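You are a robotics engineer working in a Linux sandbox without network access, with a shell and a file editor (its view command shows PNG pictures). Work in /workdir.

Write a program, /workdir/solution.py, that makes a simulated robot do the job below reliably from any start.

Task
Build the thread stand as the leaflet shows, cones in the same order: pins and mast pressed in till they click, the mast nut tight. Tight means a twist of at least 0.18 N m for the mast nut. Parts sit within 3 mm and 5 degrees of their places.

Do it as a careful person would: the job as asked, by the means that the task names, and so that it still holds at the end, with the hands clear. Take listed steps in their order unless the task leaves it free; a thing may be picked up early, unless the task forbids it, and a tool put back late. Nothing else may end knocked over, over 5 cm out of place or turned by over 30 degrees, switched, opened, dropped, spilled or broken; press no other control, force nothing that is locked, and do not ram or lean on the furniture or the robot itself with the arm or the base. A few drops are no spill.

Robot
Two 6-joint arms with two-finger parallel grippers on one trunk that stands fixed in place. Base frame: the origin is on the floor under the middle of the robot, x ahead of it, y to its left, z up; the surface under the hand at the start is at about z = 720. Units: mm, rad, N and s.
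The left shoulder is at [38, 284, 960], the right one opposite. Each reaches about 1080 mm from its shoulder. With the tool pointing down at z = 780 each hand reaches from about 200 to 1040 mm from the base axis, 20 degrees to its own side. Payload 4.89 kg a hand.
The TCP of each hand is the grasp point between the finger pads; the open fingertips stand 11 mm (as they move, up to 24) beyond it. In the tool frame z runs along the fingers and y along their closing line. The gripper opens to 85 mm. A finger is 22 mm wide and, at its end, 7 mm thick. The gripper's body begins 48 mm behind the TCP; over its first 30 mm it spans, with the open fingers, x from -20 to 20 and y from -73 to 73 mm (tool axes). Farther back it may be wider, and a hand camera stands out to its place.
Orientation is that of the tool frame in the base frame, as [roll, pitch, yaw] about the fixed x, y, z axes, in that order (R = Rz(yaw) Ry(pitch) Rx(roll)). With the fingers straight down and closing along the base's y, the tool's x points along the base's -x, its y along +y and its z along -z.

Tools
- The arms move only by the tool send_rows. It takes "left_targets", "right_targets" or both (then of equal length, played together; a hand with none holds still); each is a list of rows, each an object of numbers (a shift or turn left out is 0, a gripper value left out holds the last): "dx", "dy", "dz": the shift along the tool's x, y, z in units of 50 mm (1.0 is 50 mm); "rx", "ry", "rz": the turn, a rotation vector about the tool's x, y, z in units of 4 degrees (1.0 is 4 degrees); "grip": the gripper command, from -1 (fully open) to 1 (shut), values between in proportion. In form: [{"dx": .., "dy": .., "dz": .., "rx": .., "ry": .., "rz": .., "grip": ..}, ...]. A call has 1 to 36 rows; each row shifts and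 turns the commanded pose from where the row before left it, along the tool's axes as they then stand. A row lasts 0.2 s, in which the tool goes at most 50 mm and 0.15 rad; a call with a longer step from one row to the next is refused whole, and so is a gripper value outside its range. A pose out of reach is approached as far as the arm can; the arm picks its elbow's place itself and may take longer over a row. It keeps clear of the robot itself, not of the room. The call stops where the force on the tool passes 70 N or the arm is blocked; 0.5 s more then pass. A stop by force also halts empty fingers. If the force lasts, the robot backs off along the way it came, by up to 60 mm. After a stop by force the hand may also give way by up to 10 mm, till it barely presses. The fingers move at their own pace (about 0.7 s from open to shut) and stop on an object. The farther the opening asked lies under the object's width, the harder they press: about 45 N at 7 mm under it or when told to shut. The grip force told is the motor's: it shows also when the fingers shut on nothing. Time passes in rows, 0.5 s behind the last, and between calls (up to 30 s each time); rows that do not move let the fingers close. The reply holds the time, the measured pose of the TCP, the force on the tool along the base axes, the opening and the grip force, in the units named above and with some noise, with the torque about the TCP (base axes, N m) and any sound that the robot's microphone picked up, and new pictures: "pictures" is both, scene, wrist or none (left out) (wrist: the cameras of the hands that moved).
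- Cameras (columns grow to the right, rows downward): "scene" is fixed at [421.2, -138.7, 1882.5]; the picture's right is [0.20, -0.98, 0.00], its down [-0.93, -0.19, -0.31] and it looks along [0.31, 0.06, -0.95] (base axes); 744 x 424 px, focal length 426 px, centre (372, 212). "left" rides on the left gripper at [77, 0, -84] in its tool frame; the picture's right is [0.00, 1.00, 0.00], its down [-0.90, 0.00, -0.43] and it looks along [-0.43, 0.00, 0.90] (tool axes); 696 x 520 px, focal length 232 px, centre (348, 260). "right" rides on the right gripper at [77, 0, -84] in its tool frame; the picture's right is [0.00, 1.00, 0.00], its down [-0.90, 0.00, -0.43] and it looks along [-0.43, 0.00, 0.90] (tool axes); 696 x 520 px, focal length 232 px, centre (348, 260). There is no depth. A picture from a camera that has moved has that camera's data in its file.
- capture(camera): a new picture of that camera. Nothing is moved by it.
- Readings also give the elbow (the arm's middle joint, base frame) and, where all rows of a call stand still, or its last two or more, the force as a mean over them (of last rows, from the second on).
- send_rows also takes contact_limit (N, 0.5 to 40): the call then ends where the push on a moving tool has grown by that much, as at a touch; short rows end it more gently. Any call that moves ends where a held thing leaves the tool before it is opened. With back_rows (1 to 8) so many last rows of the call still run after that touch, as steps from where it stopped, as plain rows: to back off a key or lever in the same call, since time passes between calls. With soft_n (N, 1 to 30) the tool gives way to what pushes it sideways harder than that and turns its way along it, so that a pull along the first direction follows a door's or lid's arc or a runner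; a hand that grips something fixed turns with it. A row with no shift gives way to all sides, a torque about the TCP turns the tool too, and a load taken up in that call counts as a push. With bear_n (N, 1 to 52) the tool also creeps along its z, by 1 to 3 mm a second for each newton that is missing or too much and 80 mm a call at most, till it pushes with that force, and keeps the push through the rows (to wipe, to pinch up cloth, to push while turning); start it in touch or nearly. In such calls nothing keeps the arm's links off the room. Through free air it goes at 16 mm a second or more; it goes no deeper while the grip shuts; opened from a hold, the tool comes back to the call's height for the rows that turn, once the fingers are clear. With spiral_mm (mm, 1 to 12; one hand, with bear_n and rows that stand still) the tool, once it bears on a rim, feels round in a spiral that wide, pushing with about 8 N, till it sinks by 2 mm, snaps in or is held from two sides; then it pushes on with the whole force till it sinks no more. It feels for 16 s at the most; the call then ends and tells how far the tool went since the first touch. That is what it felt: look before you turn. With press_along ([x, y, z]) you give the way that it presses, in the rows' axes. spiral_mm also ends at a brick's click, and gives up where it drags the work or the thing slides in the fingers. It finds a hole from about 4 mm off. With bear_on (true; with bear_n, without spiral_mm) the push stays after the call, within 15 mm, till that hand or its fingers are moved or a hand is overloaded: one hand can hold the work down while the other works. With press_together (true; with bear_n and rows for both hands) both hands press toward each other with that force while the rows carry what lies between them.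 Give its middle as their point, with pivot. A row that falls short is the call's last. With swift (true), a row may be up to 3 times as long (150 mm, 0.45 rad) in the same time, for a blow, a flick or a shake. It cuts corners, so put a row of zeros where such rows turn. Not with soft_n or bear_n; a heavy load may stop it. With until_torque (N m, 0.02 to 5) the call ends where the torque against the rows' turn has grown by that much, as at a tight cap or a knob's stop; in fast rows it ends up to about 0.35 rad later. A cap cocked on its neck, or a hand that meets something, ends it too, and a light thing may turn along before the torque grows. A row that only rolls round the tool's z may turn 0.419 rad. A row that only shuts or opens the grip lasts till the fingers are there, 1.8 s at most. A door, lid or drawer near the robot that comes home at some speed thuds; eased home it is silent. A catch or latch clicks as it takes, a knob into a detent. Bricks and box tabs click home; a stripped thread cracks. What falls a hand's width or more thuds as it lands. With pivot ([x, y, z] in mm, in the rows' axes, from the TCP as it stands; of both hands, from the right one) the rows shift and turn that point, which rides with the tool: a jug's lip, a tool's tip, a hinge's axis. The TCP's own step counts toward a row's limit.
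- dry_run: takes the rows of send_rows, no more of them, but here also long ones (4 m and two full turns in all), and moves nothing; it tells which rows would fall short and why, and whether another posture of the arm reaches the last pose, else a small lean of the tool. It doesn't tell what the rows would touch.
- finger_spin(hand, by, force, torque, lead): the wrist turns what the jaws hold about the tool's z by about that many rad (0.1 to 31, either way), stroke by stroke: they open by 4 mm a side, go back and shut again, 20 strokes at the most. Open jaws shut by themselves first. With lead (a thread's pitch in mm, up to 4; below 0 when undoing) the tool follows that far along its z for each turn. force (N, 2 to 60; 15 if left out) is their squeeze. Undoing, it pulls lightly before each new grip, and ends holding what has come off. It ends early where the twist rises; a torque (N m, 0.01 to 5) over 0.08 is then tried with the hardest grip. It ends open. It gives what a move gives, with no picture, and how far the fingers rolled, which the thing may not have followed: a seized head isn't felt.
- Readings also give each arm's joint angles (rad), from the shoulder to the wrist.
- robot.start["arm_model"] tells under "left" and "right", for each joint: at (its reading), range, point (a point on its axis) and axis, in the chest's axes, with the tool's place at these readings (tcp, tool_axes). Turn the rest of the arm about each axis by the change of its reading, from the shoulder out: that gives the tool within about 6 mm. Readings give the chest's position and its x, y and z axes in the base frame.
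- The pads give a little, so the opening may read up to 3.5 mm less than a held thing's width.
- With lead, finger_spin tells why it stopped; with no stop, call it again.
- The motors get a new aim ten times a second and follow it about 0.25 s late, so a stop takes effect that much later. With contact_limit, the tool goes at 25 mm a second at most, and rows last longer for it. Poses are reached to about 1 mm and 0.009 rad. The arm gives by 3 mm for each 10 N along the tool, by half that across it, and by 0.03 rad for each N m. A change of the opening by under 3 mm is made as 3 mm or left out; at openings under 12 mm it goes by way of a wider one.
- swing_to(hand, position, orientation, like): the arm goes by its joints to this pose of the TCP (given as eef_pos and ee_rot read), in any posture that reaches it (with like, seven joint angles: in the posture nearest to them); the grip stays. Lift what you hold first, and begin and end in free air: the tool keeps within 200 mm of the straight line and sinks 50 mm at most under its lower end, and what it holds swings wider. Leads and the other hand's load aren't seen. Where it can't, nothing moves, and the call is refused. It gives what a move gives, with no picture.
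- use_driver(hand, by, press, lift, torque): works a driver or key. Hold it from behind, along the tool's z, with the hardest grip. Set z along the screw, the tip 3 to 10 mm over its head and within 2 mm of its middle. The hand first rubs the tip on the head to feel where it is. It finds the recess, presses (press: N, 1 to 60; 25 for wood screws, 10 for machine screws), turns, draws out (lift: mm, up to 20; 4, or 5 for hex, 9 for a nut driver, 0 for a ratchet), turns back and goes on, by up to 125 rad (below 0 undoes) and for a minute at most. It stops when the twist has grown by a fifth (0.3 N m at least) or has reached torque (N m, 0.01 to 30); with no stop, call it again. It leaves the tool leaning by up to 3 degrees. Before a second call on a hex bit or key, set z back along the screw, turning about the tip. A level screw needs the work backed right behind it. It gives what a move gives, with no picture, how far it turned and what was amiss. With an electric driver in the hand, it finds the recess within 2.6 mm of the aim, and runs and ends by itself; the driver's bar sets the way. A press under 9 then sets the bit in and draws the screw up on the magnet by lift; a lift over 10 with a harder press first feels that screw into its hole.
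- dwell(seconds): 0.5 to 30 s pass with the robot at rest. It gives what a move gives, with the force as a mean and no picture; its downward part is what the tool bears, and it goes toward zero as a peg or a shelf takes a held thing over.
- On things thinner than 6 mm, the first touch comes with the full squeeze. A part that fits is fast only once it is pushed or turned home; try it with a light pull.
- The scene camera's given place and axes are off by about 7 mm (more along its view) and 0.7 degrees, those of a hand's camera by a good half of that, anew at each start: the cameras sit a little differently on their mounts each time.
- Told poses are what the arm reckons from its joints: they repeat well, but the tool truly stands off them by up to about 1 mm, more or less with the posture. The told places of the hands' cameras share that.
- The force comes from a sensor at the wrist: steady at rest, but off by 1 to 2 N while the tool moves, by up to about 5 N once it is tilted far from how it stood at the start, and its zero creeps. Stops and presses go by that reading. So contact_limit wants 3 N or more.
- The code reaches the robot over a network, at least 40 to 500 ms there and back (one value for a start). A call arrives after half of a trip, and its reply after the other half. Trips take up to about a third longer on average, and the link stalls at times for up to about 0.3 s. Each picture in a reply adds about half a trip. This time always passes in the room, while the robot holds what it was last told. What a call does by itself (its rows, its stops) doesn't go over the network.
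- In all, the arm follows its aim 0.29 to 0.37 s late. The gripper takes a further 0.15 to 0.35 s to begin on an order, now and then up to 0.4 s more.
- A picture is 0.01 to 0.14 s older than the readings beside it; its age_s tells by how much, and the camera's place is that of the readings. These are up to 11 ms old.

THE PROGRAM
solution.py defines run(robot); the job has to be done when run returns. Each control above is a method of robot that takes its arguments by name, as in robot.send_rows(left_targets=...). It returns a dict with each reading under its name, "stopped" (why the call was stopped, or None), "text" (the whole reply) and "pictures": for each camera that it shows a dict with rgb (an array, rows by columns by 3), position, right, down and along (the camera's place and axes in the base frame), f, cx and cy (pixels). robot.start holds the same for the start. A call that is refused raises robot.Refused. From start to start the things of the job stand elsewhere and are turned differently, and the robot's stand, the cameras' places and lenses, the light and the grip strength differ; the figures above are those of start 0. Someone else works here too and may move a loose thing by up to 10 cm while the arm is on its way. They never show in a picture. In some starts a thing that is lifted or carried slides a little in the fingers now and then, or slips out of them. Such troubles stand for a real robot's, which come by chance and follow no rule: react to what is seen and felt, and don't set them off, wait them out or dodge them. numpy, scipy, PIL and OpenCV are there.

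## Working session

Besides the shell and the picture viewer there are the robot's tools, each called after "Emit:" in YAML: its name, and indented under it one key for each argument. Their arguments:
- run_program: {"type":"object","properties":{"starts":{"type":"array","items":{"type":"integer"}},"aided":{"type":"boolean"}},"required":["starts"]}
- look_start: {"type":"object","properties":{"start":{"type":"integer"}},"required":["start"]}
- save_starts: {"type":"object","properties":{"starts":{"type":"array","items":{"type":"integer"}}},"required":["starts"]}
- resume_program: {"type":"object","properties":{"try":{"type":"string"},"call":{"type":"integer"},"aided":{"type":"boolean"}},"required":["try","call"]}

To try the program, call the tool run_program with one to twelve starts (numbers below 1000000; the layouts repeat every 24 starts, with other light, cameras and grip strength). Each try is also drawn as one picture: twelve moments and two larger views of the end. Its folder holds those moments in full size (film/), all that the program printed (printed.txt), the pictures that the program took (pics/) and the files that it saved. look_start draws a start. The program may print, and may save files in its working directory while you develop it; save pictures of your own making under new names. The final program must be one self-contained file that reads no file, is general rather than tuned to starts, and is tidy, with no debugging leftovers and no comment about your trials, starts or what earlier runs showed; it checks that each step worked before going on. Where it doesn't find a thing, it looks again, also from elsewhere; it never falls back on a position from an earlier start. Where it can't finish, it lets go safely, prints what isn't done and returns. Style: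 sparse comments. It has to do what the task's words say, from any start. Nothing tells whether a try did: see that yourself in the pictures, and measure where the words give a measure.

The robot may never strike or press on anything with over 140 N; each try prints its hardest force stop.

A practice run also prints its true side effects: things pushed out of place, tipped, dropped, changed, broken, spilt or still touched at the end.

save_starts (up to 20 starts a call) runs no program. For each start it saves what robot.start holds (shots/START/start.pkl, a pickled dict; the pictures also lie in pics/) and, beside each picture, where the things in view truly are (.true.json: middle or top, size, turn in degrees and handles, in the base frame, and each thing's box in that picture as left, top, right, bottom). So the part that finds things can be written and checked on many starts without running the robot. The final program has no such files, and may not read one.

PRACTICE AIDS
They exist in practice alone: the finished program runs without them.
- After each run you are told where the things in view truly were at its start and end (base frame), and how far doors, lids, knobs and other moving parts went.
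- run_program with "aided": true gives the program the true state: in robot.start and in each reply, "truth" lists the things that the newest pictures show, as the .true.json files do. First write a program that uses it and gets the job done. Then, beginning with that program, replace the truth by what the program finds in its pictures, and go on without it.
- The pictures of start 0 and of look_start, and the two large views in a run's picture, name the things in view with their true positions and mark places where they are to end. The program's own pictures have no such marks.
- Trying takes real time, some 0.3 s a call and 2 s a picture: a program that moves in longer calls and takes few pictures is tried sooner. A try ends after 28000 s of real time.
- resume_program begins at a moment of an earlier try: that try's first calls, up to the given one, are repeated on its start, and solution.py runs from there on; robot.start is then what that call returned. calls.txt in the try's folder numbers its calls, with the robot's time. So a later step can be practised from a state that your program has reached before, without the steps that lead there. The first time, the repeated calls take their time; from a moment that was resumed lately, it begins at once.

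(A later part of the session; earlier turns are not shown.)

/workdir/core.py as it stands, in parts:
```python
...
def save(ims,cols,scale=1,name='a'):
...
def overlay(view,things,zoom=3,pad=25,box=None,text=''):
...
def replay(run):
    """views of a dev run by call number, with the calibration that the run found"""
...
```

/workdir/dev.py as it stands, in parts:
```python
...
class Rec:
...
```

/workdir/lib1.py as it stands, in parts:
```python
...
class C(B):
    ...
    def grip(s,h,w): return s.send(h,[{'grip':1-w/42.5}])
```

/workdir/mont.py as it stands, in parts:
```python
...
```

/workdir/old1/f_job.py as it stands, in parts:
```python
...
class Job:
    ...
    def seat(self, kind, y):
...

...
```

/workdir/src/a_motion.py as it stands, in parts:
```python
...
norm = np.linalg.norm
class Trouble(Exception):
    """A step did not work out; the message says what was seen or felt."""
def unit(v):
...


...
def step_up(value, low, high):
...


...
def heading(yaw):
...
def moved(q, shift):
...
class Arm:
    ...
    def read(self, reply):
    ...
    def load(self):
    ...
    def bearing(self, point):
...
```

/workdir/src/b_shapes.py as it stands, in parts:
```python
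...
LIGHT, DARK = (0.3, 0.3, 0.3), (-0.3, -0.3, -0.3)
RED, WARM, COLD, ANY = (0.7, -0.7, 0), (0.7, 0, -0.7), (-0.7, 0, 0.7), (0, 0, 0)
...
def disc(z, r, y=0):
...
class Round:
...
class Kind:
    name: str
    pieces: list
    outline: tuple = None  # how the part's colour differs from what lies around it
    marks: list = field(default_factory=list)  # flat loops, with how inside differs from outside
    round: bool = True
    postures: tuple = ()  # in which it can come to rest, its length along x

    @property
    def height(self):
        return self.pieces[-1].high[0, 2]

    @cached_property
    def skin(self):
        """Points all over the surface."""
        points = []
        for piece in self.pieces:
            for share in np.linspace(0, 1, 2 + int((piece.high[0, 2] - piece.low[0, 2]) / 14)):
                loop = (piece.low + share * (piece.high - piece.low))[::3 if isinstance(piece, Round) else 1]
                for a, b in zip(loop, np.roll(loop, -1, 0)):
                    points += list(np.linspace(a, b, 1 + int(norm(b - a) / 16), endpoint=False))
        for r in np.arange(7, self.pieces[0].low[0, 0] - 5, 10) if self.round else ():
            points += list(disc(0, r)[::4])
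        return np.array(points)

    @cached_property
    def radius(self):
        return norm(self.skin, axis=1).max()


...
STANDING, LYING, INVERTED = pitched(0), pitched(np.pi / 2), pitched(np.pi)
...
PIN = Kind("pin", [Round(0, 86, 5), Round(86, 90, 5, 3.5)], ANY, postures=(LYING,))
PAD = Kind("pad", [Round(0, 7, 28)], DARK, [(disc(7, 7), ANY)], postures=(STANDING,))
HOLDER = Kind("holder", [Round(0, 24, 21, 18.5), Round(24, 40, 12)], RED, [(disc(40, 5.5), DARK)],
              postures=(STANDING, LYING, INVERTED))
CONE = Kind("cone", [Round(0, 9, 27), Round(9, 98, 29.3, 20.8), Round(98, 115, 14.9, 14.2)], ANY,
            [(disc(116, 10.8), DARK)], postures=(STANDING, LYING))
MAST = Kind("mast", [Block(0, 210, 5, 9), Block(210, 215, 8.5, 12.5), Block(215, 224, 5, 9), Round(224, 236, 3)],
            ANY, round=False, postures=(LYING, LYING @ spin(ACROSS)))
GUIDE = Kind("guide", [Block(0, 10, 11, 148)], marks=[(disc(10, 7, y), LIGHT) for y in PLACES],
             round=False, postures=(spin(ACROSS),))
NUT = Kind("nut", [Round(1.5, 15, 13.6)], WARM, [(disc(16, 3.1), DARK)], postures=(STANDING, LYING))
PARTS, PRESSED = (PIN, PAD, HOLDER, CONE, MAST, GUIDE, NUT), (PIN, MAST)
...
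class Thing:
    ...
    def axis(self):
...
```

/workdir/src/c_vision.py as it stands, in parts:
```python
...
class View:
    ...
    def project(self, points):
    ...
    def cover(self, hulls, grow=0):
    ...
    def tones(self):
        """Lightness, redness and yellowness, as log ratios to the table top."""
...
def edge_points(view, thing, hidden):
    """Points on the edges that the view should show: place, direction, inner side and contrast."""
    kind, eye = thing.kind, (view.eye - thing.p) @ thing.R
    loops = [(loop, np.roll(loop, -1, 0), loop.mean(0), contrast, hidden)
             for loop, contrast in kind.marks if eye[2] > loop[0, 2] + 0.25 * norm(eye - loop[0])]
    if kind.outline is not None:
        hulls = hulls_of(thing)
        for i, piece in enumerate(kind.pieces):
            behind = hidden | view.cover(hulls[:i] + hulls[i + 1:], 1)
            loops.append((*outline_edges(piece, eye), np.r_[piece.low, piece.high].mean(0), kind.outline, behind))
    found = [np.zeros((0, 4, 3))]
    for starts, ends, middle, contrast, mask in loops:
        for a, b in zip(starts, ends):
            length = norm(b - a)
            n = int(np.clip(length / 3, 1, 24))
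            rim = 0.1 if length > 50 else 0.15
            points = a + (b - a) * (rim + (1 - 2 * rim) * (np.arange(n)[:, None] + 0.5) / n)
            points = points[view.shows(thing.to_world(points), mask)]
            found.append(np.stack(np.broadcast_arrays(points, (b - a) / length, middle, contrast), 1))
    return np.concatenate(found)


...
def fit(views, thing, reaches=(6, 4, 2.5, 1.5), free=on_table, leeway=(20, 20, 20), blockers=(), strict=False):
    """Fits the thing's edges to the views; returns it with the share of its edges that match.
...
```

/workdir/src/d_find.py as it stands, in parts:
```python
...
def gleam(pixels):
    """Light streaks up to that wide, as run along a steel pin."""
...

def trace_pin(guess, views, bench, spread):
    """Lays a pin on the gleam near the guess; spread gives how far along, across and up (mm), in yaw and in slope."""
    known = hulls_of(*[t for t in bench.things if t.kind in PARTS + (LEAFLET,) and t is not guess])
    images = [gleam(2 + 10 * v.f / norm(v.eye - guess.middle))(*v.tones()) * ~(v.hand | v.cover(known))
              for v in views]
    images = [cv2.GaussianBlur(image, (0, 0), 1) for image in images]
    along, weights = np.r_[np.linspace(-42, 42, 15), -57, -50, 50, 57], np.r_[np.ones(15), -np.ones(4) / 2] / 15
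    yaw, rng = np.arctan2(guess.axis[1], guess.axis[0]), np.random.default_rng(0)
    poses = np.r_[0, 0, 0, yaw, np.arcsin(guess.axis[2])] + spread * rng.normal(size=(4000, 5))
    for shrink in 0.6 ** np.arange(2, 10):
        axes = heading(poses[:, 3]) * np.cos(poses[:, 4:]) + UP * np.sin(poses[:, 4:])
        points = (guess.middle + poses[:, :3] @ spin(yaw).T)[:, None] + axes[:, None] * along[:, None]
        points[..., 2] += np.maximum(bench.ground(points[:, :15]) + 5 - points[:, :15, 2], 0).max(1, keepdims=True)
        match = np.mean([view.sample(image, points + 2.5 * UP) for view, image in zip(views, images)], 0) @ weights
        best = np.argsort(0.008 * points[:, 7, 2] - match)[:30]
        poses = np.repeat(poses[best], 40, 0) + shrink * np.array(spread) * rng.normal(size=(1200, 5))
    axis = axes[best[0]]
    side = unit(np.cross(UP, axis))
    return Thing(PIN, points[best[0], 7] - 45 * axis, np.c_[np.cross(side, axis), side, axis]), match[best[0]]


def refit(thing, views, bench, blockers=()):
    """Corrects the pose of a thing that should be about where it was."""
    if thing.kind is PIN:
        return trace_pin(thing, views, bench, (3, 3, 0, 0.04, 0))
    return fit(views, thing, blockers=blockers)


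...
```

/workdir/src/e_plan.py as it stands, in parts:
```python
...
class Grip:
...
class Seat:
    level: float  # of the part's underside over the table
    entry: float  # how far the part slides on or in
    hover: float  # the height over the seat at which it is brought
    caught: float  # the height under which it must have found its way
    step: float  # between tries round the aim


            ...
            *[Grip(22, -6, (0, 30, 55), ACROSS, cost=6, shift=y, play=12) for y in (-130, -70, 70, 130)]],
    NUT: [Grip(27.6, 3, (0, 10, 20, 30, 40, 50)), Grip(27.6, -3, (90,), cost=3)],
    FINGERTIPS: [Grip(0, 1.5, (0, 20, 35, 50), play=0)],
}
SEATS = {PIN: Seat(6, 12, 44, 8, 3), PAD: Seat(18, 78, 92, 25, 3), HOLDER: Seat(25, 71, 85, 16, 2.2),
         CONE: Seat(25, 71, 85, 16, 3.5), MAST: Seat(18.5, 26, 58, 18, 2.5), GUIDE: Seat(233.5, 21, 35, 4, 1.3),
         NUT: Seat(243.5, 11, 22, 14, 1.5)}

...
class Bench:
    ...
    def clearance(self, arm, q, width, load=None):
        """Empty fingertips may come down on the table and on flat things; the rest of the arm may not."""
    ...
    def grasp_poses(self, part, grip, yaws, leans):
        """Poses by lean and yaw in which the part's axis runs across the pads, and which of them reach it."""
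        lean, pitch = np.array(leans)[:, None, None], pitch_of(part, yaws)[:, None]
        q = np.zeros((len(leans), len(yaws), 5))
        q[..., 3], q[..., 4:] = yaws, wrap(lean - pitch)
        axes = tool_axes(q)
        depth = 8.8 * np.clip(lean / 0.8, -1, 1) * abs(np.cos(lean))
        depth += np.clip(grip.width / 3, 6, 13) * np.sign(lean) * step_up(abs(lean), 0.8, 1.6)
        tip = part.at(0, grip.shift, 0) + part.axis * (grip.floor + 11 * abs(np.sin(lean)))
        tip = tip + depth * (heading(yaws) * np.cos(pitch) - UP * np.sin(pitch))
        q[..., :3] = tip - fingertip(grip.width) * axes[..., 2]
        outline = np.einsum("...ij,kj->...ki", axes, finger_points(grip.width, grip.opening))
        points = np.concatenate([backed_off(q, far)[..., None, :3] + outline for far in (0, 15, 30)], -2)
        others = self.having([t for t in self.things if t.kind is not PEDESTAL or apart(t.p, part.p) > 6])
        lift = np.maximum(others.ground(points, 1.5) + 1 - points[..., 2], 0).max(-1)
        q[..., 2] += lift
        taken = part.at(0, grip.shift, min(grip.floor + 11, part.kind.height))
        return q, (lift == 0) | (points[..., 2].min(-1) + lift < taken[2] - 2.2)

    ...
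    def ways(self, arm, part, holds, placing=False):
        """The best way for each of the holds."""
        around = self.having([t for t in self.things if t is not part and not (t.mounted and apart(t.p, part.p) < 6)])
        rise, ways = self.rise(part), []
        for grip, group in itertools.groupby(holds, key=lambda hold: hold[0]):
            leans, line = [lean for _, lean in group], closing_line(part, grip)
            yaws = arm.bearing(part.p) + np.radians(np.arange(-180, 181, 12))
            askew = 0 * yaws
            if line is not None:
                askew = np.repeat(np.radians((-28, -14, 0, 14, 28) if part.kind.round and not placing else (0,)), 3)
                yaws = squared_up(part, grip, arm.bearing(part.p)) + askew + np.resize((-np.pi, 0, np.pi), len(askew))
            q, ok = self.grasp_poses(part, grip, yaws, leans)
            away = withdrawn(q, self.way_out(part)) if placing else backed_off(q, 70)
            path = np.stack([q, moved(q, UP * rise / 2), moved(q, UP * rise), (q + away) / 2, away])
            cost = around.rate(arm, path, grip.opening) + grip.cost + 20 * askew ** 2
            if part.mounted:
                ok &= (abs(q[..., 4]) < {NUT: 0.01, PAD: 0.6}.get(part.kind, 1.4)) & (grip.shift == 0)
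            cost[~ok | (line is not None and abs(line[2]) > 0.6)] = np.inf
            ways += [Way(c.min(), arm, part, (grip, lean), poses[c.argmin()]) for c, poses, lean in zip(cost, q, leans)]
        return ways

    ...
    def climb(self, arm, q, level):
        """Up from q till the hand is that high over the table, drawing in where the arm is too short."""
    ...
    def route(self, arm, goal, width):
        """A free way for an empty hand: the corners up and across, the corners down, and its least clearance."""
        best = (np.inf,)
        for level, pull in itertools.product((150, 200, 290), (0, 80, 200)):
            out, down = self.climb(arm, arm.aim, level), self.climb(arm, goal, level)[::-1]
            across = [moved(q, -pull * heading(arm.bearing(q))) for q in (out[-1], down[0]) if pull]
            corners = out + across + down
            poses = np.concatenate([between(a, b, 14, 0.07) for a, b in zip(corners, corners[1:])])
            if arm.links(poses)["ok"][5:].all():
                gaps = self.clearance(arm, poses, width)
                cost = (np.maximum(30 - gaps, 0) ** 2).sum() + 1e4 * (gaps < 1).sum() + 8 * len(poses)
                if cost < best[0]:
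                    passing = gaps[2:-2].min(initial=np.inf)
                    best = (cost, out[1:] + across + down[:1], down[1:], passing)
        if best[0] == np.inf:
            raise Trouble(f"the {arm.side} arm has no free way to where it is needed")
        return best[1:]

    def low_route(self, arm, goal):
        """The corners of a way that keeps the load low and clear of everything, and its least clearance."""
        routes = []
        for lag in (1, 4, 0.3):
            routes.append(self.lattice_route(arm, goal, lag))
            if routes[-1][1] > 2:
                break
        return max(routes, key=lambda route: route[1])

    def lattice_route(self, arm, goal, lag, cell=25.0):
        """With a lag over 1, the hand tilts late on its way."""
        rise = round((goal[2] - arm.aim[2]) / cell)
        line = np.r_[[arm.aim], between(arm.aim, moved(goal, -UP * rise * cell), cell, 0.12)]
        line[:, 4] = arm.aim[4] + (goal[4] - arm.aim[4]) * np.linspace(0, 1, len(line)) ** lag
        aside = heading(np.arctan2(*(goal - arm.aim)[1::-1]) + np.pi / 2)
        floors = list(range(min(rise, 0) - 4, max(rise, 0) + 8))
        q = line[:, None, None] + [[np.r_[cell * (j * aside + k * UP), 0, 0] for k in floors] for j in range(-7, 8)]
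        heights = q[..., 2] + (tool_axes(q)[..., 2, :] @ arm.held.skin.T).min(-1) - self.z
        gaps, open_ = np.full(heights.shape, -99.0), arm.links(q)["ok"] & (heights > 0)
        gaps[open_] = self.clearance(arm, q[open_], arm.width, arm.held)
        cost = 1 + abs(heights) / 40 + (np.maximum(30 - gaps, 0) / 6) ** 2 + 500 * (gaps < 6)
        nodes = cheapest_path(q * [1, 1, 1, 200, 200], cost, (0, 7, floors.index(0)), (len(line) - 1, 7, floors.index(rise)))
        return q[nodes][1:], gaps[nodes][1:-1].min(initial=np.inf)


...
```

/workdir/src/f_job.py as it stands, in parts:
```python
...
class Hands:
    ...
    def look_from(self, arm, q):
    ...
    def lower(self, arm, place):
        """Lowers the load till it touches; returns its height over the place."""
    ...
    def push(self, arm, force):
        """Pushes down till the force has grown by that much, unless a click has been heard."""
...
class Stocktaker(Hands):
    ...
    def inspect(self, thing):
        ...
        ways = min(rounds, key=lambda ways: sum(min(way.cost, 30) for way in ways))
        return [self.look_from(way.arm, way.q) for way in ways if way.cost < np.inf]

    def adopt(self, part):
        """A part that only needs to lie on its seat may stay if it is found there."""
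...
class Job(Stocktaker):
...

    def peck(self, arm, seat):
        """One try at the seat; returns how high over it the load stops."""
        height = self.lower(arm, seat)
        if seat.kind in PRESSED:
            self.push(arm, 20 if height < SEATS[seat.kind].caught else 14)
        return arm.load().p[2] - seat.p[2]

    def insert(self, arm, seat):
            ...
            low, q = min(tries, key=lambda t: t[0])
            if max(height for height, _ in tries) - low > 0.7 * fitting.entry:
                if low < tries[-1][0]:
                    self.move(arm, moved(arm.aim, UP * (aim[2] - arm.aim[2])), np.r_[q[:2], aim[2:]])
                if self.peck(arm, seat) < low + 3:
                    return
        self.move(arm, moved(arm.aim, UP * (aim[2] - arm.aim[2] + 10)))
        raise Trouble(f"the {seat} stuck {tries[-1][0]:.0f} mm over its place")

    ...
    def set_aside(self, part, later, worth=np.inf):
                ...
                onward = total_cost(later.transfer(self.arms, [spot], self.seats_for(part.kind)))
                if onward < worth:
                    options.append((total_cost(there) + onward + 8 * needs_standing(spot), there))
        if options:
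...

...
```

```bash
cd /workdir; cp x_inject.py x_inject024.py; (for s in 122 123 126; do python rp.py 024_start$s old4 x_inject024.py; done > rp1.log 2>&1 &) ; (for s in 120 128 130 124; do python rp.py 024_start$s old4 x_inject024.py; done > rp2.log 2>&1 &)
python - <<'E'
import re
def sub(f,a,b):
    s=open(f).read(); assert s.count(a)==1,(f,a,s.count(a)); open(f,'w').write(s.replace(a,b))
P='src/e_plan.py'; J='src/f_job.py'; D='src/d_find.py'
sub(P,'''        for level, pull in itertools.product((150, 200, 290), (0, 80, 200)):
            out, down = self.climb(arm, arm.aim, level), self.climb(arm, goal, level)[::-1]
            across = [moved(q, -pull * heading(arm.bearing(q))) for q in (out[-1], down[0]) if pull]
''','''        for level, (pull, tilt) in itertools.product((150, 200, 290), ((0, 1), (80, 1), (200, 1), (120, 0))):
            out, down = self.climb(arm, arm.aim, level), self.climb(arm, goal, level)[::-1]
            across = [moved(q, -pull * heading(arm.bearing(q))) * [1, 1, 1, 1, tilt] for q in (out[-1], down[0]) if pull]
''')
sub(P,'''        for lag in (1, 4, 0.3):
            routes.append(self.lattice_route(arm, goal, lag))
''','''        for lag, dip in ((1, 0), (4, 0), (0.3, 0), (1, 1)):
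            routes.append(self.lattice_route(arm, goal, lag, dip))
''')
sub(P,'''    def lattice_route(self, arm, goal, lag, cell=25.0):
        """With a lag over 1, the hand tilts late on its way."""
''','''    def lattice_route(self, arm, goal, lag, dip, cell=25.0):
        """With a lag over 1 the hand tilts late on its way; with a dip it stands upright halfway."""
''')
sub(P,'''        line[:, 4] = arm.aim[4] + (goal[4] - arm.aim[4]) * np.linspace(0, 1, len(line)) ** lag
''','''        share = np.linspace(0, 1, len(line))
        line[:, 4] = (arm.aim[4] + (goal[4] - arm.aim[4]) * share ** lag) * (1 - dip * np.sin(np.pi * share))
''')
sub(P,'''            cost[~ok | (line is not None and abs(line[2]) > 0.6)] = np.inf
''','''            ok &= (cost < np.inf) & (line is None or abs(line[2]) < 0.6)
            ok[ok] = around.clearance(arm, q[ok], grip.width) > 0
            cost[~ok] = np.inf
''')
sub(J,'''        return [self.look_from(way.arm, way.q) for way in ways if way.cost < np.inf]
''','''        return [self.look_from(way.arm, way.q) for way in ways
                if way.cost < np.inf and self.bench.route(way.arm, way.q, 85)[2] > 3]
''')
sub(P,'''        best = (np.inf,)
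        for level''','''        best = (np.inf, [], [], -np.inf)
        for level''')
sub(P,'''        if best[0] == np.inf:
            raise Trouble(f"the {arm.side} arm has no free way to where it is needed")
        return best[1:]
''','''        return best[1:]
''')
sub(D,'''def trace_pin(guess, views, bench, spread):''','''def trace_pin(guess, views, bench, spread, unseen=0.0):''')
sub(D,'''    images = [gleam(2 + 10 * v.f / norm(v.eye - guess.middle))(*v.tones()) * ~(v.hand | v.cover(known))
              for v in views]
    images = [cv2.GaussianBlur(image, (0, 0), 1) for image in images]
''','''    images = [np.where(v.hand | v.cover(known), unseen, gleam(2 + 10 * v.f / norm(v.eye - guess.middle))(*v.tones()))
              for v in views]
    images = [cv2.GaussianBlur(image, (0, 0), 1) for image in images]
''')
sub(D,'''(3, 3, 0, 0.04, 0))''','''(3, 3, 0, 0.04, 0), 0.4)''')
E
grep -n "lower\|push\|spin\|TROUBLE\|LOST\|INJECT\|recognised\|grasp nut" runs/024_start123/notes.txt | tail -40 | cut -c1-220
```

```text
199:664 t1271 spin [796.1 -80.9 999.7] 1.06 1.05 the grip shut on nothing None
200:665 t1309 spin [ 795.6  -80.  1005.4] 2.99 8.20 it has come off its thread and is still held None
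201:667 t1312 TROUBLE the nut is not home
207:716 t1396 grasp nut 28.10 45.90 [1.3 0.4 1.2]
210:722 t1402 lower [ 0.3  2.1 11.9] [-0.2 -0.1  1.4] False
211:723 t1423 spin [ 796.3  -79.6 1000.2] 1.06 1.05 the grip shut on nothing None
212:724 t1447 spin [ 796.6  -79.6 1005.9] 2.98 5.06 the grip shut on nothing None
213:726 t1450 TROUBLE the nut is not home
219:775 t1530 grasp nut 27.70 45.70 [1.7 0.2 0.6]
222:783 t1539 lower [ 0.4  1.9 11.6] [0.4 0.5 1.4] False
223:784 t1560 spin [ 796.8  -80.2 1000.3] 1.07 1.05 the grip shut on nothing None
224:785 t1582 spin [ 797.   -80.3 1002.8] -0.16 1.92 the grip shut on nothing None
225:787 t1585 TROUBLE the nut is not home
231:836 t1666 grasp nut 27.70 46.10 [1.6 1.7 1.2]
234:842 t1673 lower [0.9 1.2 0.2] [-0.7  0.1  4. ] False
235:843 t1725 spin [796.9 -79.9 990.5] -0.47 12.01 None None
236:844 t1780 spin [797.  -79.3 990.6] 0.11 24.02 None None
237:845 t1833 spin [796.7 -79.5 990.8] 0.67 36.02 None None
238:846 t1877 spin [796.4 -79.8 992. ] -1.90 48.03 None None
239:847 t1930 spin [796.4 -80.  993.3] -1.33 60.04 None None
240:848 t1983 spin [796.2 -79.7 994.7] -0.76 72.05 None None
241:849 t2038 spin [ 796.6  -80.2 1004.7] 1.81 12.01 it has come off its thread and is still held None
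242:851 t2040 TROUBLE the nut is not home
248:900 t2120 grasp nut 27.70 46.00 [1.5 1.1 0.7]
251:910 t2131 lower [ 0.3  0.7 -0.1] [-0.4 -0.2  4.4] False
252:911 t2184 spin [797. -80. 992.] -0.46 12.01 None None
253:912 t2237 spin [797.5 -80.  992.6] 0.10 24.02 None None
254:913 t2291 spin [796.5 -79.6 994.4] 0.67 36.02 None None
255:914 t2336 spin [797.8 -80.8 999.5] -1.91 48.03 None None
256:915 t2391 spin [ 796.3  -80.1 1001.8] -1.34 60.04 None None
257:916 t2393 spin [ 796.1  -80.2 1003.1] -1.34 61.04 the grip shut on nothing None
258:917 t2395 spin [ 796.2  -80.2 1003.1] -1.34 1.00 the jaws are shut, and hold nothing None
259:919 t2398 TROUBLE the nut is not home
265:968 t2484 grasp nut 28.10 45.50 [0.4 0.9 0.9]
268:974 t2491 lower [-1.8  1.  12. ] [-0.2 -0.2  1.3] False
269:975 t2511 spin [794.6 -79.6 999.6] 1.06 1.05 the grip shut on nothing thud
270:976 t2514 spin [794.6 -79.6 999.6] 1.06 1.00 the jaws are shut, and hold nothing None
271:978 t2517 TROUBLE the nut is not home
277:1027 t2599 grasp nut 14.40 0.00 [-0.5  0.1  0.2]
278:1029 t2602 TROUBLE the fingers did not close on the nut
```

```bash
cd /workdir; grep -n -A8 "==== nut" runs/019_*/notes.txt | grep "lower" | cut -c1-200; echo; grep -n "lower\|spin\|TROUBLE\|LOST\|INJECT\|recognised\|grasp nut" runs/024_start126/notes.txt | tail -30 | cut -c1-220
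```

```text
runs/019_start73/notes.txt-158-496 t840 lower [-0.2  0.4  6. ] [-1.  -0.8  0. ] False
runs/019_start79/notes.txt-159-495 t742 lower [-0.1 -1.6  5.6] [ 0.5 -0.5  0.9] False
runs/019_start81/notes.txt-179-608 t993 lower [0.4 0.4 5.9] [0.7 0.  0.3] False
runs/019_start83/notes.txt-173-572 t916 lower [-0.3 -1.9  5.7] [0.3 0.5 1.2] False
runs/019_start85/notes.txt-159-497 t798 lower [-0.2 -0.6  6. ] [-0.8 -0.7  1.5] False
runs/019_start87/notes.txt-182-577 t939 lower [-0.2 -1.   5.6] [ 1.5 -1.   0.2] False
runs/019_start90/notes.txt-222-710 t1403 lower [ 0.4 -0.4  6. ] [-0.3  0.3  0.3] False
runs/019_start92/notes.txt-171-587 t890 lower [-0.5  0.8  7.4] [-1.1  0.8 -1.7] False
runs/019_start96/notes.txt-158-500 t716 lower [0.5 0.5 5.5] [1.9 2.  0.3] False

210:728 t1523 grasp nut 28.10 37.80 [-0.1  1.   2.1]
211:729 t1524 INJECT nut [760.6 -40.7 985.7]
212:733 t1537 LOST nut [747.5 -30.3 986.1] 34.00 0.00 None
213:734 t1539 TROUBLE the nut slipped out of the fingers
215:782 t1643 recognised nut [912.  -65.3 727.6] [0.0, 0.0, 1.0] 0.49 1.86 False
222:792 t1670 grasp nut 27.70 38.30 [ 0.  -0.7  3. ]
223:796 t1685 lower [0.1 0.  0.7] [-1.4  2.7  1.2] False
228:809 t1714 grasp nut 27.10 37.80 [ 0.4 -0.6 -0.3]
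231:816 t1727 lower [ 0.1  0.4 -0.2] [0.1 0.  1.6] False
232:817 t1779 spin [747.2 -30.7 990.8] -0.44 12.01 None None
233:818 t1823 spin [747.5 -30.7 992.9] -3.02 24.02 None None
234:819 t1876 spin [747.5 -30.9 994.4] -2.45 36.02 None None
235:820 t1928 spin [747.5 -30.3 995.2] -1.87 48.03 None None
236:821 t1980 spin [746.6 -30.6 996. ] -1.31 60.04 None None
237:822 t2057 spin [746.1 -30.4 996.1] -1.70 72.05 None None
238:823 t2067 spin [ 746.3  -30.4 1001.6] 2.14 3.84 it has come off its thread and is still held None
239:825 t2070 TROUBLE the nut is not home
245:874 t2171 grasp nut 27.10 38.20 [0.2 0.8 1.5]
248:881 t2180 lower [ 0.7 -1.2 11.9] [ 0.1 -0.2  2.5] False
249:882 t2203 spin [747.7 -28.9 999.1] 0.87 3.84 the grip shut on nothing thud
250:883 t2205 spin [747.7 -28.9 999.1] 0.87 1.00 the jaws are shut, and hold nothing None
251:885 t2208 TROUBLE the nut is not home
257:934 t2303 grasp nut 14.50 0.10 [0.1 0.3 1.8]
258:936 t2306 TROUBLE the fingers did not close on the nut
260:984 t2402 recognised nut [747.3 -30.1 971.1] [0.0, 0.0, 1.0] 0.24 0.31 True
262:1013 t2473 recognised nut [1034.9  -69.6  727.6] [0.0, 0.0, 1.0] 0.65 1.42 False
266:1013 t2473 TROUBLE the nut is out of reach
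268:1054 t2568 recognised nut [1035.   -69.6  727.6] [0.0, 0.0, 1.0] 0.61 1.29 False
272:1054 t2568 TROUBLE the nut is out of reach
274:1095 t2661 recognised nut [1035.   -69.7  727.6] [0.0, 0.0, 1.0] 0.61 0.82 False
```

```bash
cd /workdir; grep -n "recognised nut\|INJECT nut\|LOST nut" runs/0*/notes.txt | cut -c1-170; cat rp1.log rp2.log
```

```text
runs/017_start68/notes.txt:7:63 t120 LOST nut [919.8 -37.5 882. ] [918.8 -46.7 909.5  -1.7  -0.7] 14.00 0.10 eard: thud stopped in row 5 (right hand): the held thing left
runs/017_start68/notes.txt:15:103 t191 LOST nut [ 931.3 -126.   897.7] [ 929.  -129.5  927.2    1.     0.4] 14.00 0.10 1.0]] heard: thud stopped in row 6 (right hand): th
runs/019_start74/notes.txt:9:83 t172 LOST nut [ 657.1 -310.7  799. ] 14.30 0.10 None
runs/019_start74/notes.txt:12:133 t266 recognised nut [ 682.1 -518.2  726.6] [0.0, 0.0, 1.0] 0.53 False
runs/024_start121/notes.txt:200:695 t1413 INJECT nut [ 595.5 -294.4  763.4]
runs/024_start121/notes.txt:201:699 t1420 LOST nut [ 604.6 -258.3  774.5] 33.70 0.00 None
runs/024_start121/notes.txt:204:749 t1511 recognised nut [ 576.8 -320.5  727.3] [0.0, 0.0, 1.0] 0.85 1.85 False
runs/024_start122/notes.txt:9:79 t166 INJECT nut [569.9  28.2 757.3]
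runs/024_start122/notes.txt:10:83 t176 LOST nut [566.8  38.7 742.6] 33.60 0.10 None
runs/024_start122/notes.txt:13:132 t274 recognised nut [562.6   6.1 727.4] [0.0, 0.0, 1.0] 0.77 1.98 False
runs/024_start123/notes.txt:185:591 t1106 INJECT nut [ 618.  -109.7  800.9]
runs/024_start123/notes.txt:186:595 t1114 LOST nut [ 641.8 -103.4  826.2] 33.50 0.00 None
runs/024_start123/notes.txt:189:645 t1213 recognised nut [ 640.9 -116.6  725.6] [-0.08, 0.07, 0.99] 0.56 2.22 False
runs/024_start126/notes.txt:211:729 t1524 INJECT nut [760.6 -40.7 985.7]
runs/024_start126/notes.txt:212:733 t1537 LOST nut [747.5 -30.3 986.1] 34.00 0.00 None
runs/024_start126/notes.txt:215:782 t1643 recognised nut [912.  -65.3 727.6] [0.0, 0.0, 1.0] 0.49 1.86 False
runs/024_start126/notes.txt:260:984 t2402 recognised nut [747.3 -30.1 971.1] [0.0, 0.0, 1.0] 0.24 0.31 True
runs/024_start126/notes.txt:262:1013 t2473 recognised nut [1034.9  -69.6  727.6] [0.0, 0.0, 1.0] 0.65 1.42 False
runs/024_start126/notes.txt:268:1054 t2568 recognised nut [1035.   -69.6  727.6] [0.0, 0.0, 1.0] 0.61 1.29 False
runs/024_start126/notes.txt:274:1095 t2661 recognised nut [1035.   -69.7  727.6] [0.0, 0.0, 1.0] 0.61 0.82 False
runs/024_start128/notes.txt:195:632 t1087 INJECT nut [ 695.2 -100.3  961.2]
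runs/024_start128/notes.txt:196:636 t1096 LOST nut [712.  -81.9 985.2] 33.60 0.10 None
```

```bash
cd /workdir; cat > t41.py <<'E'
from core import *
ims=[]; data_={}
for run,n,p in (('024_start121',749,(576.8,-320.5)),('024_start122',132,(562.6,6.1)),('019_start74',133,(682.1,-518.2)),('024_start123',645,(640.9,-116.6)),('024_start126',782,(912,-65.3))):
    L,view,z=replay(run)
    ids=[i for i in range(n-14,n+1) if L[i][0]=='capture'][-3:]
    for i in ids:
        v=view(i); c=v.project(np.r_[p,z+8])
        ims.append(overlay(v,[],200,box=(*c,32),text=f'{run[-3:]} {i}'))
save(ims,6)
E
python t41.py
```

```text
(no output)
```

View /workdir/v/a.png

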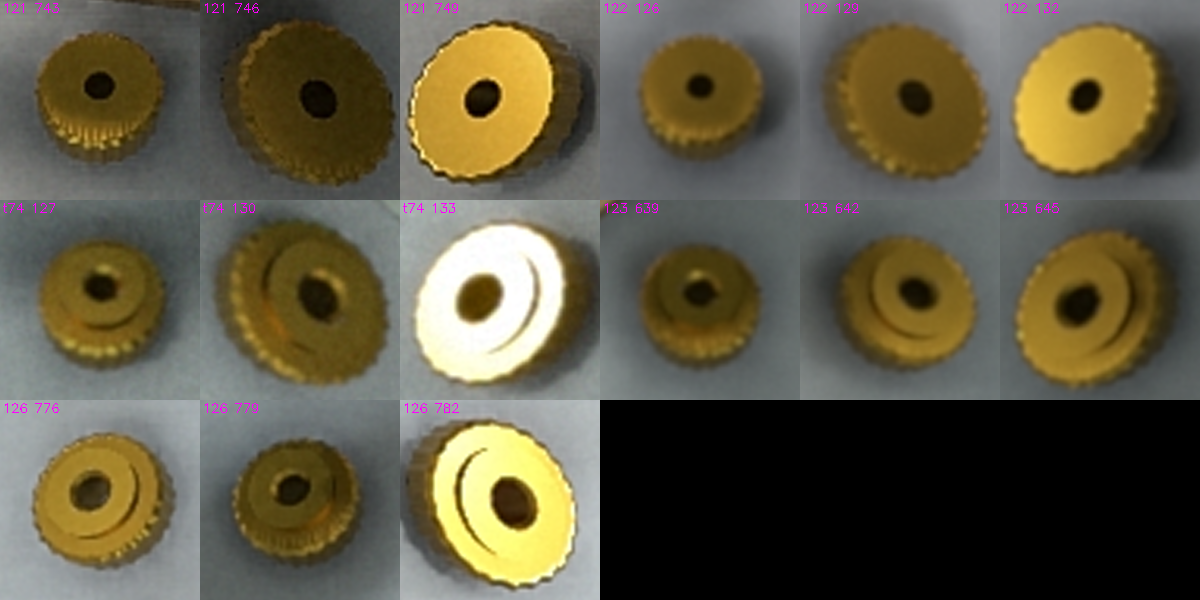

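```bash
cd /workdir; python - <<'E'
def sub(f,a,b):
    s=open(f).read(); assert s.count(a)==1,(f,a,s.count(a)); open(f,'w').write(s.replace(a,b))
sub('src/c_vision.py','''             for loop, contrast in kind.marks if eye[2] > loop[0, 2] + 0.25 * norm(eye - loop[0])]''','''             for loop, contrast in kind.marks if unit(eye - loop[0])[2] * np.copysign(1, loop[0, 2]) > 0.25]''')
E
cat > t41.py <<'E'
from core import *
import sys
ims=[]
S=[]
for run,n,p in (('024_start121',749,(576.8,-320.5)),('024_start122',132,(562.6,6.1)),('019_start74',133,(682.1,-518.2)),('024_start123',645,(640.9,-116.6)),('024_start126',782,(912,-65.3))):
    L,view,z=replay(run)
    ids=[i for i in range(n-14,n+1) if L[i][0]=='capture'][-3:]
    S.append((run,[view(i) for i in ids],p,z)); del L
for b,top,r in ((4,15,4),(5,15,4),(5.5,15,4),(6,15,4),(5,15.5,3.6)):
  K=Kind('nut',[Round(0,b-1,9),Round(b,top,13.6)],WARM,[(disc(16,3.1),DARK),(disc(-.1,r),DARK)])
  out=[]
  for run,vs,p,z in S:
    fs=[fit(vs,Thing(K,np.r_[p,z+h],R),(10,6,3,1.5),strict=True) for h,R in ((0,STANDING),(16,INVERTED))]
    out.append('%.2f/%.2f'%(fs[0][1],fs[1][1]))
    if b==5 and r==4: ims+=[overlay(v,[max(fs,key=lambda f:f[1])[0]],200,pad=6) for v in vs]
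  print(b,top,r,out)
save(ims,6)
E
python t41.py
```

```text
4 15 4 ['0.87/0.43', '0.81/0.36', '0.48/0.62', '0.52/0.72', '0.54/0.70']
5 15 4 ['0.87/0.36', '0.81/0.30', '0.49/0.63', '0.51/0.69', '0.55/0.78']
5.5 15 4 ['0.87/0.33', '0.81/0.27', '0.47/0.59', '0.51/0.71', '0.55/0.78']
6 15 4 ['0.87/0.32', '0.80/0.24', '0.47/0.57', '0.51/0.71', '0.55/0.78']
5 15.5 3.6 ['0.86/0.63', '0.75/0.49', '0.48/0.74', '0.51/0.75', '0.53/0.64']
```

View /workdir/v/a.png

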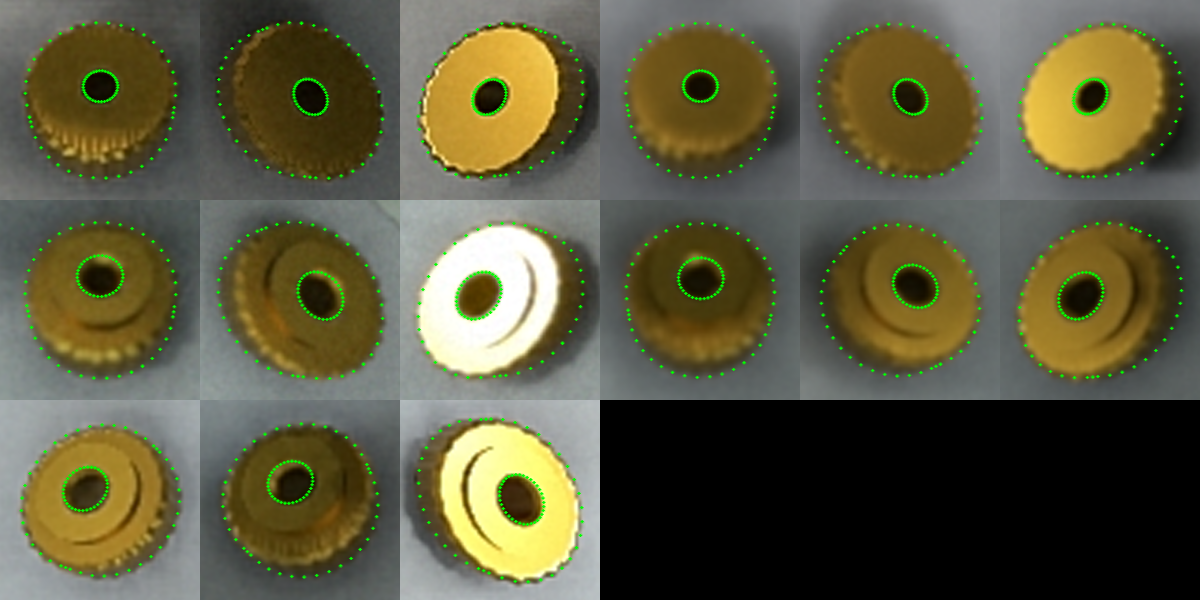

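```bash
cd /workdir; python - <<'E'
def sub(f,a,b):
    s=open(f).read(); assert s.count(a)==1,(f,a,s.count(a)); open(f,'w').write(s.replace(a,b))
P='src/e_plan.py'; J='src/f_job.py'; B='src/b_shapes.py'
sub(B,'''NUT = Kind("nut", [Round(1.5, 15, 13.6)], WARM, [(disc(16, 3.1), DARK)], postures=(STANDING, LYING))''',
'''NUT = Kind("nut", [Round(0, 3, 9), Round(4, 15.2, 13.6)], WARM, [(disc(16, 3.1), DARK), (disc(-0.1, 4), DARK)],
           postures=(STANDING, LYING, INVERTED))''')
sub(B,'''# flat loops, with how inside differs from outside''','''# flat loops, with how inside differs from outside; under z = 0 they face down''')
sub(P,'''Grip(27.6, -3, (90,), cost=3)''','''Grip(27.6, -3, (90, 125, 140), cost=3)''')
sub(P,'''step_up(abs(lean), 0.8, 1.6)''','''step_up(np.arcsin(abs(np.sin(lean))), 0.8, 1.6)''')
sub(P,'''    step: float  # between tries round the aim
''','''    dip: float  # a try that ends so much lower than another has found it, too
    step: float  # between tries round the aim
''')
sub(P,'''SEATS = {PIN: Seat(6, 12, 44, 8, 3), PAD: Seat(18, 78, 92, 25, 3), HOLDER: Seat(25, 71, 85, 16, 2.2),
         CONE: Seat(25, 71, 85, 16, 3.5), MAST: Seat(18.5, 26, 58, 18, 2.5), GUIDE: Seat(233.5, 21, 35, 4, 1.3),
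         NUT: Seat(243.5, 11, 22, 14, 1.5)}''','''SEATS = {PIN: Seat(6, 12, 44, 8, 5.5, 3), PAD: Seat(18, 78, 92, 25, 50, 3), HOLDER: Seat(25, 71, 85, 16, 50, 2.2),
         CONE: Seat(25, 71, 85, 16, 50, 3.5), MAST: Seat(18.5, 26, 58, 18, 12, 2.5),
         GUIDE: Seat(233.5, 21, 35, 4, 15, 1.3), NUT: Seat(243.5, 11, 22, 9, 4.2, 1.5)}''')
sub(J,'''    def peck(self, arm, seat):
        """One try at the seat; returns how high over it the load stops."""
        height = self.lower(arm, seat)
        if seat.kind in PRESSED:
            self.push(arm, 20 if height < SEATS[seat.kind].caught else 14)
        return arm.load().p[2] - seat.p[2]
''','''    def peck(self, arm, seat, sure=False):
        """One try at the seat; returns how high over it the load stops."""
        height = self.lower(arm, seat)
        if seat.kind in PRESSED:
            self.push(arm, 20 if sure or height < SEATS[seat.kind].caught else 14)
        return arm.load().p[2] - seat.p[2]
''')
sub(J,'''            if max(height for height, _ in tries) - low > 0.7 * fitting.entry:''','''            if low < -15:
                break
            if max(height for height, _ in tries) - low > fitting.dip:''')
sub(J,'''if self.peck(arm, seat) < low + 3:''','''if self.peck(arm, seat, True) < low + fitting.dip / 2:''')
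sub(J,'''        raise Trouble(f"the {seat} stuck {tries[-1][0]:.0f} mm over its place")''','''        raise Trouble(f"the {seat} did not find its way into its place")''')
sub(J,'''                if onward < worth:
''','''                if part.axis[2] < -0.9:  # upside down: laying it on its side is a step forward
                    onward = min(onward, 50)
                if onward < worth:
''')
E
cat rp1.log rp2.log; cat t4.py; grep -n "guesses mast\|recognised mast\|INJECT mast" runs/024*/notes.txt | cut -c1-330
```

```text
from core import *
import sys
from multiprocessing import Pool
cv2.setNumThreads(1)
def one(s):
    t0=time.time()
    arms,V,T=calibrated(s); views=V['left'][:4]+V['right'][:4]; z=np.mean([a.table for a in arms.values()])
    P=Plan(); C=Plan(cell=4.0); W={}; line=f'{s} '
    for kind,name,dz in ((CONE,'thread cone',0),(HOLDER,'holder',0),(PAD,'pad',18),(NUT,'nut',0)):
        f=find_upright(kind,views,P,z+dz); W[kind.name]=[t for m,t in f]
        tr=[t for t in T if name in t['name']]
        err=[min([norm(t.p[:2]-x['centre'][:2]) for x in tr if t.colour in x['name']] or [0]) for m,t in f]
        line+=f"{kind.name} {len(f)} m{min([m for m,t in f] or [0]):.2f} e{max(err or [0]):.1f} | "
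    base=find_slab(BASE,views,C,z); rack=find_slab(RACK,views,C,z); leaf=find_leaflet(views,C,z,base)
    W.update(base=[base],rack=[rack],leaflet=[leaf],guide=[fit(views,find_guide(views,P,z+18))[0]])
    for t in (base,rack,leaf): line+=(f'{t.p[0]:.0f},{t.p[1]:.0f},{t.yaw:.2f}' if t else 'NONE')+' | '
    pin=[t for t in T if 'pin' in t['name']][0]
    if rack: line+=f"{norm(rack.at(0,95,0)[:2]-pin['centre'][:2]):.1f} {fit(views,rack,(1.5,))[1]:.2f} {fit(views,base,(1.5,))[1]:.2f}"
    line+=' '+str([t.p[:2].round().tolist() for t in W['nut']])+f' {time.time()-t0:.0f}s'
    im=np.dstack([P.blend(views,lambda l,r,y,k=k:150*np.exp(l+(r,0,-y)[k]),z) for k in range(3)]).clip(0,255).astype(np.uint8)
    for k,ts in W.items():
        for t in ts:
            if t is not None: cv2.polylines(im,[((t.to_world(t.kind.pieces[0].low)[:,:2]-P.xy[0,0])/2)[:,::-1].round().astype(np.int32)],True,(0,255,0),1)
    return line,im[::-1,::-1][:,70:-20],{k:[(t.p,t.R,t.colour) for t in ts if t is not None] for k,ts in W.items()}
if __name__=='__main__':
    R=Pool(2).map(one,range(24,48))
    for r in R: print(r[0][:3],'|'.join(r[0].split('|')[4:]))
    save([r[1] for r in R],4,0.72); pickle.dump([r[2] for r in R],open('worlds.pkl','wb'))
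runs/024_start120/notes.txt:267:937 t1801 INJECT mast [ 867.1 -128.6  769.7]
runs/024_start120/notes.txt:270:982 t1873 guesses mast [(array([ 925., -116.,  728.]), 2.04), (array([834., -24., 755.]), 1.1), (array([ 931., -436.,  845.]), 1.0), (array([ 828., -128.,  751.]), 0.97), (array([ 759., -171.,  750.]), 0.89)]
runs/024_start120/notes.txt:271:992 t1919 recognised mast [ 973.7 -107.9  727.6] [0.99, 0.16, 0.02] 0.67 2.04 False
runs/024_start120/notes.txt:276:1030 t1988 guesses mast [(array([ 972., -108.,  728.]), 1.95), (array([ 882., -122.,  739.]), 1.65), (array([ 948., -112.,  743.]), 1.51), (array([ 931., -436.,  845.]), 0.32), (array([797., -80., 857.]), -0.28)]
runs/024_start120/notes.txt:277:1041 t2036 recognised mast [ 972.6 -108.2  727.6] [0.99, 0.16, 0.02] 0.68 1.95 False
runs/024_start120/notes.txt:282:1079 t2100 guesses mast [(array([ 953., -112.,  728.]), 1.86), (array([ 973., -108.,  728.]), 1.74), (array([ 931., -436.,  845.]), 0.35), (array([797., -80., 857.]), -0.29)]
runs/024_start120/notes.txt:283:1089 t2141 recognised mast [ 972.6 -108.1  727.6] [0.99, 0.16, 0.02] 0.66 1.86 False
runs/024_start120/notes.txt:288:1127 t2204 guesses mast [(array([ 973., -108.,  728.]), 1.92), (array([ 883., -121.,  741.]), 1.52), (array([ 948., -112.,  743.]), 1.42), (array([ 931., -436.,  845.]), 0.39), (array([797., -80., 857.]), -0.28)]
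runs/024_start120/notes.txt:289:1138 t2257 recognised mast [ 972.6 -108.2  727.6] [0.99, 0.16, 0.02] 0.67 1.92 False
runs/024_start120/notes.txt:294:1176 t2322 guesses mast [(array([ 972., -108.,  728.]), 1.99), (array([ 948., -113.,  741.]), 1.56), (array([ 931., -436.,  845.]), 0.4), (array([797., -80., 857.]), -0.29)]
runs/024_start120/notes.txt:295:1187 t2371 recognised mast [ 972.7 -108.   727.6] [0.99, 0.16, 0.02] 0.70 1.99 False
runs/024_start120/notes.txt:300:1225 t2438 guesses mast [(array([ 972., -108.,  728.]), 2.04), (array([ 948., -113.,  741.]), 1.5), (array([ 979., -163.,  732.]), 0.7), (array([ 931., -436.,  845.]), 0.3), (array([797., -80., 857.]), -0.29)]
runs/024_start120/notes.txt:301:1236 t2490 recognised mast [ 972.8 -108.   726.8] [0.99, 0.16, 0.02] 0.65 2.04 False
runs/024_start120/notes.txt:306:1274 t2555 guesses mast [(array([ 972., -108.,  728.]), 1.95), (array([ 947., -112.,  741.]), 1.54), (array([ 931., -436.,  845.]), 0.37), (array([797., -80., 857.]), 0.14)]
runs/024_start120/notes.txt:307:1285 t2604 recognised mast [ 972.8 -108.1  726.8] [0.99, 0.16, 0.02] 0.65 1.95 False
runs/024_start122/notes.txt:181:612 t1203 INJECT mast [880.3 -95.8 750.8]
runs/024_start122/notes.txt:184:657 t1285 guesses mast [(array([828., 122., 750.]), 1.23), (array([823.,  22., 750.]), 1.19), (array([824.,  78., 750.]), 1.16), (array([ 923., -398.,  844.]), 0.88), (array([1125., -479.,  731.]), 0.8), (array([1002., -443.,  731.]), 0.77)]
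runs/024_start122/notes.txt:185:667 t1333 recognised mast [820.4 118.1 752. ] [-0.01, 1.0, 0.02] 0.23 1.23 False
runs/024_start122/notes.txt:186:678 t1368 recognised mast [823.   2. 752.] [-0.05, -1.0, 0.02] 0.20 1.19 False
runs/024_start122/notes.txt:187:688 t1395 recognised mast [821.1  69.6 749.9] [-0.09, 1.0, 0.0] 0.28 1.16 False
runs/024_start122/notes.txt:192:725 t1463 guesses mast [(array([832.,  14., 744.]), 0.83), (array([824.,  81., 750.]), 0.69), (array([828., 122., 750.]), 0.68), (array([ 923., -398.,  844.]), 0.16)]
runs/024_start122/notes.txt:193:735 t1515 recognised mast [826.7  13.2 744.3] [-0.03, 1.0, 0.03] 0.33 0.83 False
runs/024_start122/notes.txt:194:744 t1536 recognised mast [814.8 136.3 749.9] [-0.14, 0.99, 0.05] 0.24 0.69 False
runs/024_start122/notes.txt:195:753 t1554 recognised mast [829.7 -30.  749.9] [0.0, -1.0, 0.0] 0.33 0.68 False
runs/024_start122/notes.txt:196:778 t1607 guesses mast [(array([ 973., -282.,  731.]), 1.19), (array([ 985., -323.,  731.]), 1.15), (array([ 988., -202.,  727.]), 1.09), (array([764.,   9., 750.]), 1.04), (array([759.,  85., 749.]), 1.03), (array([ 923., -398.,  844.]), 0.71)]
runs/024_start122/notes.txt:197:788 t1659 recognised mast [ 987.5 -213.7  731. ] [0.07, 1.0, 0.02] 0.20 1.19 False
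runs/024_start122/notes.txt:198:798 t1693 recognised mast [ 971.1 -333.1  749.3] [0.0, 0.98, 0.21] 0.22 1.15 False
runs/024_start122/notes.txt:199:808 t1722 recognised mast [ 986.2 -179.3  731. ] [-0.16, -0.99, 0.02] 0.13 1.09 False
runs/024_start122/notes.txt:201:846 t1789 guesses mast [(array([823.,  85., 750.]), 0.6), (array([826.,  20., 747.]), 0.5), (array([ 923., -398.,  844.]), 0.1)]
runs/024_start122/notes.txt:202:856 t1832 recognised mast [826.3  -6.  749.9] [-0.04, 1.0, 0.0] 0.28 0.60 False
runs/024_start122/notes.txt:203:867 t1870 recognised mast [832.8 -60.  749. ] [-0.01, -1.0, 0.02] 0.22 0.50 False
runs/024_start122/notes.txt:204:876 t1894 recognised mast [ 923.2 -398.2  843.9] [0.0, 0.0, 1.0] 0.17 0.10 True
runs/024_start122/notes.txt:205:902 t1944 guesses mast [(array([768.,  86., 750.]), 1.15), (array([797.,  70., 856.]), 1.12), (array([ 975., -301.,  731.]), 1.03), (array([ 990., -284.,  737.]), 0.81), (array([ 996., -123.,  731.]), 0.76), (array([ 982., -252.,  727.]), 0.74)]
runs/024_start122/notes.txt:206:911 t1983 recognised mast [770.6  94.4 749.6] [-0.1, 0.99, -0.03] 0.12 1.15 False
runs/024_start122/notes.txt:207:921 t2011 recognised mast [796.9  70.2 856.4] [0.0, 0.0, 1.0] 0.28 1.12 True
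runs/024_start122/notes.txt:208:932 t2043 recognised mast [ 978.  -349.5  731. ] [-0.06, -1.0, 0.02] 0.19 1.03 False
runs/024_start122/notes.txt:216:983 t2136 guesses mast [(array([803.,  47., 759.]), 0.34), (array([766.,  95., 773.]), 0.16), (array([ 923., -398.,  844.]), 0.11), (array([841.,  29., 757.]), 0.07)]
runs/024_start122/notes.txt:217:993 t2177 recognised mast [774.2  88.9 759.1] [0.62, -0.74, 0.26] 0.22 0.34 False
runs/024_start122/notes.txt:218:1004 t2211 recognised mast [801.5  86.5 768.9] [-0.03, -0.99, -0.15] 0.29 0.16 False
runs/024_start122/notes.txt:219:1013 t2237 recognised mast [ 923.2 -398.4  843.9] [0.0, 0.0, 1.0] 0.19 0.11 True
runs/024_start122/notes.txt:220:1039 t2289 guesses mast [(array([762.,  79., 746.]), 1.09), (array([ 983., -320.,  731.]), 0.77), (array([ 972., -281.,  731.]), 0.76), (array([759., 124., 749.]), 0.46), (array([829., 126., 745.]), 0.44), (array([ 923., -398.,  844.]), 0.3)]
runs/024_start122/notes.txt:221:1049 t2333 recognised mast [763.6  65.4 748.1] [0.02, -1.0, -0.02] 0.16 1.09 False
runs/024_start122/notes.txt:222:1059 t2366 recognised mast [ 980.1 -326.6  727. ] [-0.06, -1.0, 0.02] 0.22 0.77 False
runs/024_start122/notes.txt:223:1069 t2397 recognised mast [ 985.7 -216.1  731. ] [0.27, 0.96, 0.02] 0.19 0.76 False
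runs/024_start122/notes.txt:225:1107 t2466 guesses mast [(array([803.,  46., 759.]), 0.39), (array([793.,  72., 769.]), 0.1), (array([ 923., -398.,  844.]), 0.07)]
runs/024_start122/notes.txt:226:1117 t2503 recognised mast [801.5  55.  759.1] [0.64, -0.73, 0.26] 0.20 0.39 False
runs/024_start122/notes.txt:227:1126 t2525 recognised mast [797.1  70.1 856.4] [0.0, 0.0, 1.0] 0.26 0.10 True
runs/024_start122/notes.txt:228:1136 t2556 recognised mast [ 923.  -398.2  843.9] [0.0, 0.0, 1.0] 0.17 0.07 True
runs/024_start122/notes.txt:229:1162 t2609 guesses mast [(array([ 969., -302.,  731.]), 0.71), (array([829., -31., 745.]), 0.55), (array([ 983., -237.,  727.]), 0.48), (array([759.,  85., 749.]), 0.21), (array([ 923., -398.,  844.]), 0.19)]
runs/024_start122/notes.txt:230:1172 t2656 recognised mast [ 986.9 -226.1  731. ] [0.28, 0.96, 0.02] 0.21 0.71 False
runs/024_start122/notes.txt:231:1182 t2683 recognised mast [828.4 -62.2 745. ] [-0.03, -1.0, 0.02] 0.28 0.55 False
runs/024_start122/notes.txt:232:1193 t2716 recognised mast [ 979.8 -312.4  731. ] [0.05, 1.0, 0.02] 0.21 0.48 False
runs/024_start126/notes.txt:163:530 t1076 INJECT mast [ 863.2 -422.8  782.3]
runs/024_start126/notes.txt:166:575 t1163 guesses mast [(array([ 810., -313.,  734.]), 1.52), (array([ 772., -102.,  750.]), 1.09), (array([ 786., -279.,  745.]), 0.9), (array([773.,  13., 752.]), 0.89), (array([ 889., -454.,  844.]), 0.56)]
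runs/024_start126/notes.txt:167:584 t1206 recognised mast [ 811.1 -340.   731. ] [0.08, -1.0, 0.01] 0.57 1.52 False
runs/024_start126/notes.txt:181:612 t1272 INJECT mast [588.8  11.4 763.3]
runs/024_start126/notes.txt:184:656 t1356 guesses mast [(array([519.,  98., 727.]), 1.95), (array([ 801., -314.,  733.]), 0.83), (array([ 811., -414.,  729.]), 0.72), (array([ 788., -207.,  733.]), 0.63), (array([ 889., -454.,  844.]), 0.53), (array([747., -30., 857.]), 0.11)]
runs/024_start126/notes.txt:185:665 t1400 recognised mast [517.8  99.7 727.1] [0.73, -0.69, 0.02] 0.62 1.95 False
runs/024_start128/notes.txt:158:498 t839 INJECT mast [ 834.5 -180.   767.9]
runs/024_start128/notes.txt:161:543 t910 guesses mast [(array([ 876., -139.,  730.]), 1.74), (array([ 773., -120.,  750.]), 1.06), (array([ 780., -142.,  753.]), 0.88), (array([ 778., -168.,  750.]), 0.85), (array([763., -83., 752.]), 0.72), (array([774., -53., 750.]), 0.66)]
runs/024_start128/notes.txt:162:552 t952 recognised mast [ 875.7 -140.2  729.7] [0.64, 0.77, 0.01] 0.69 1.74 False
```

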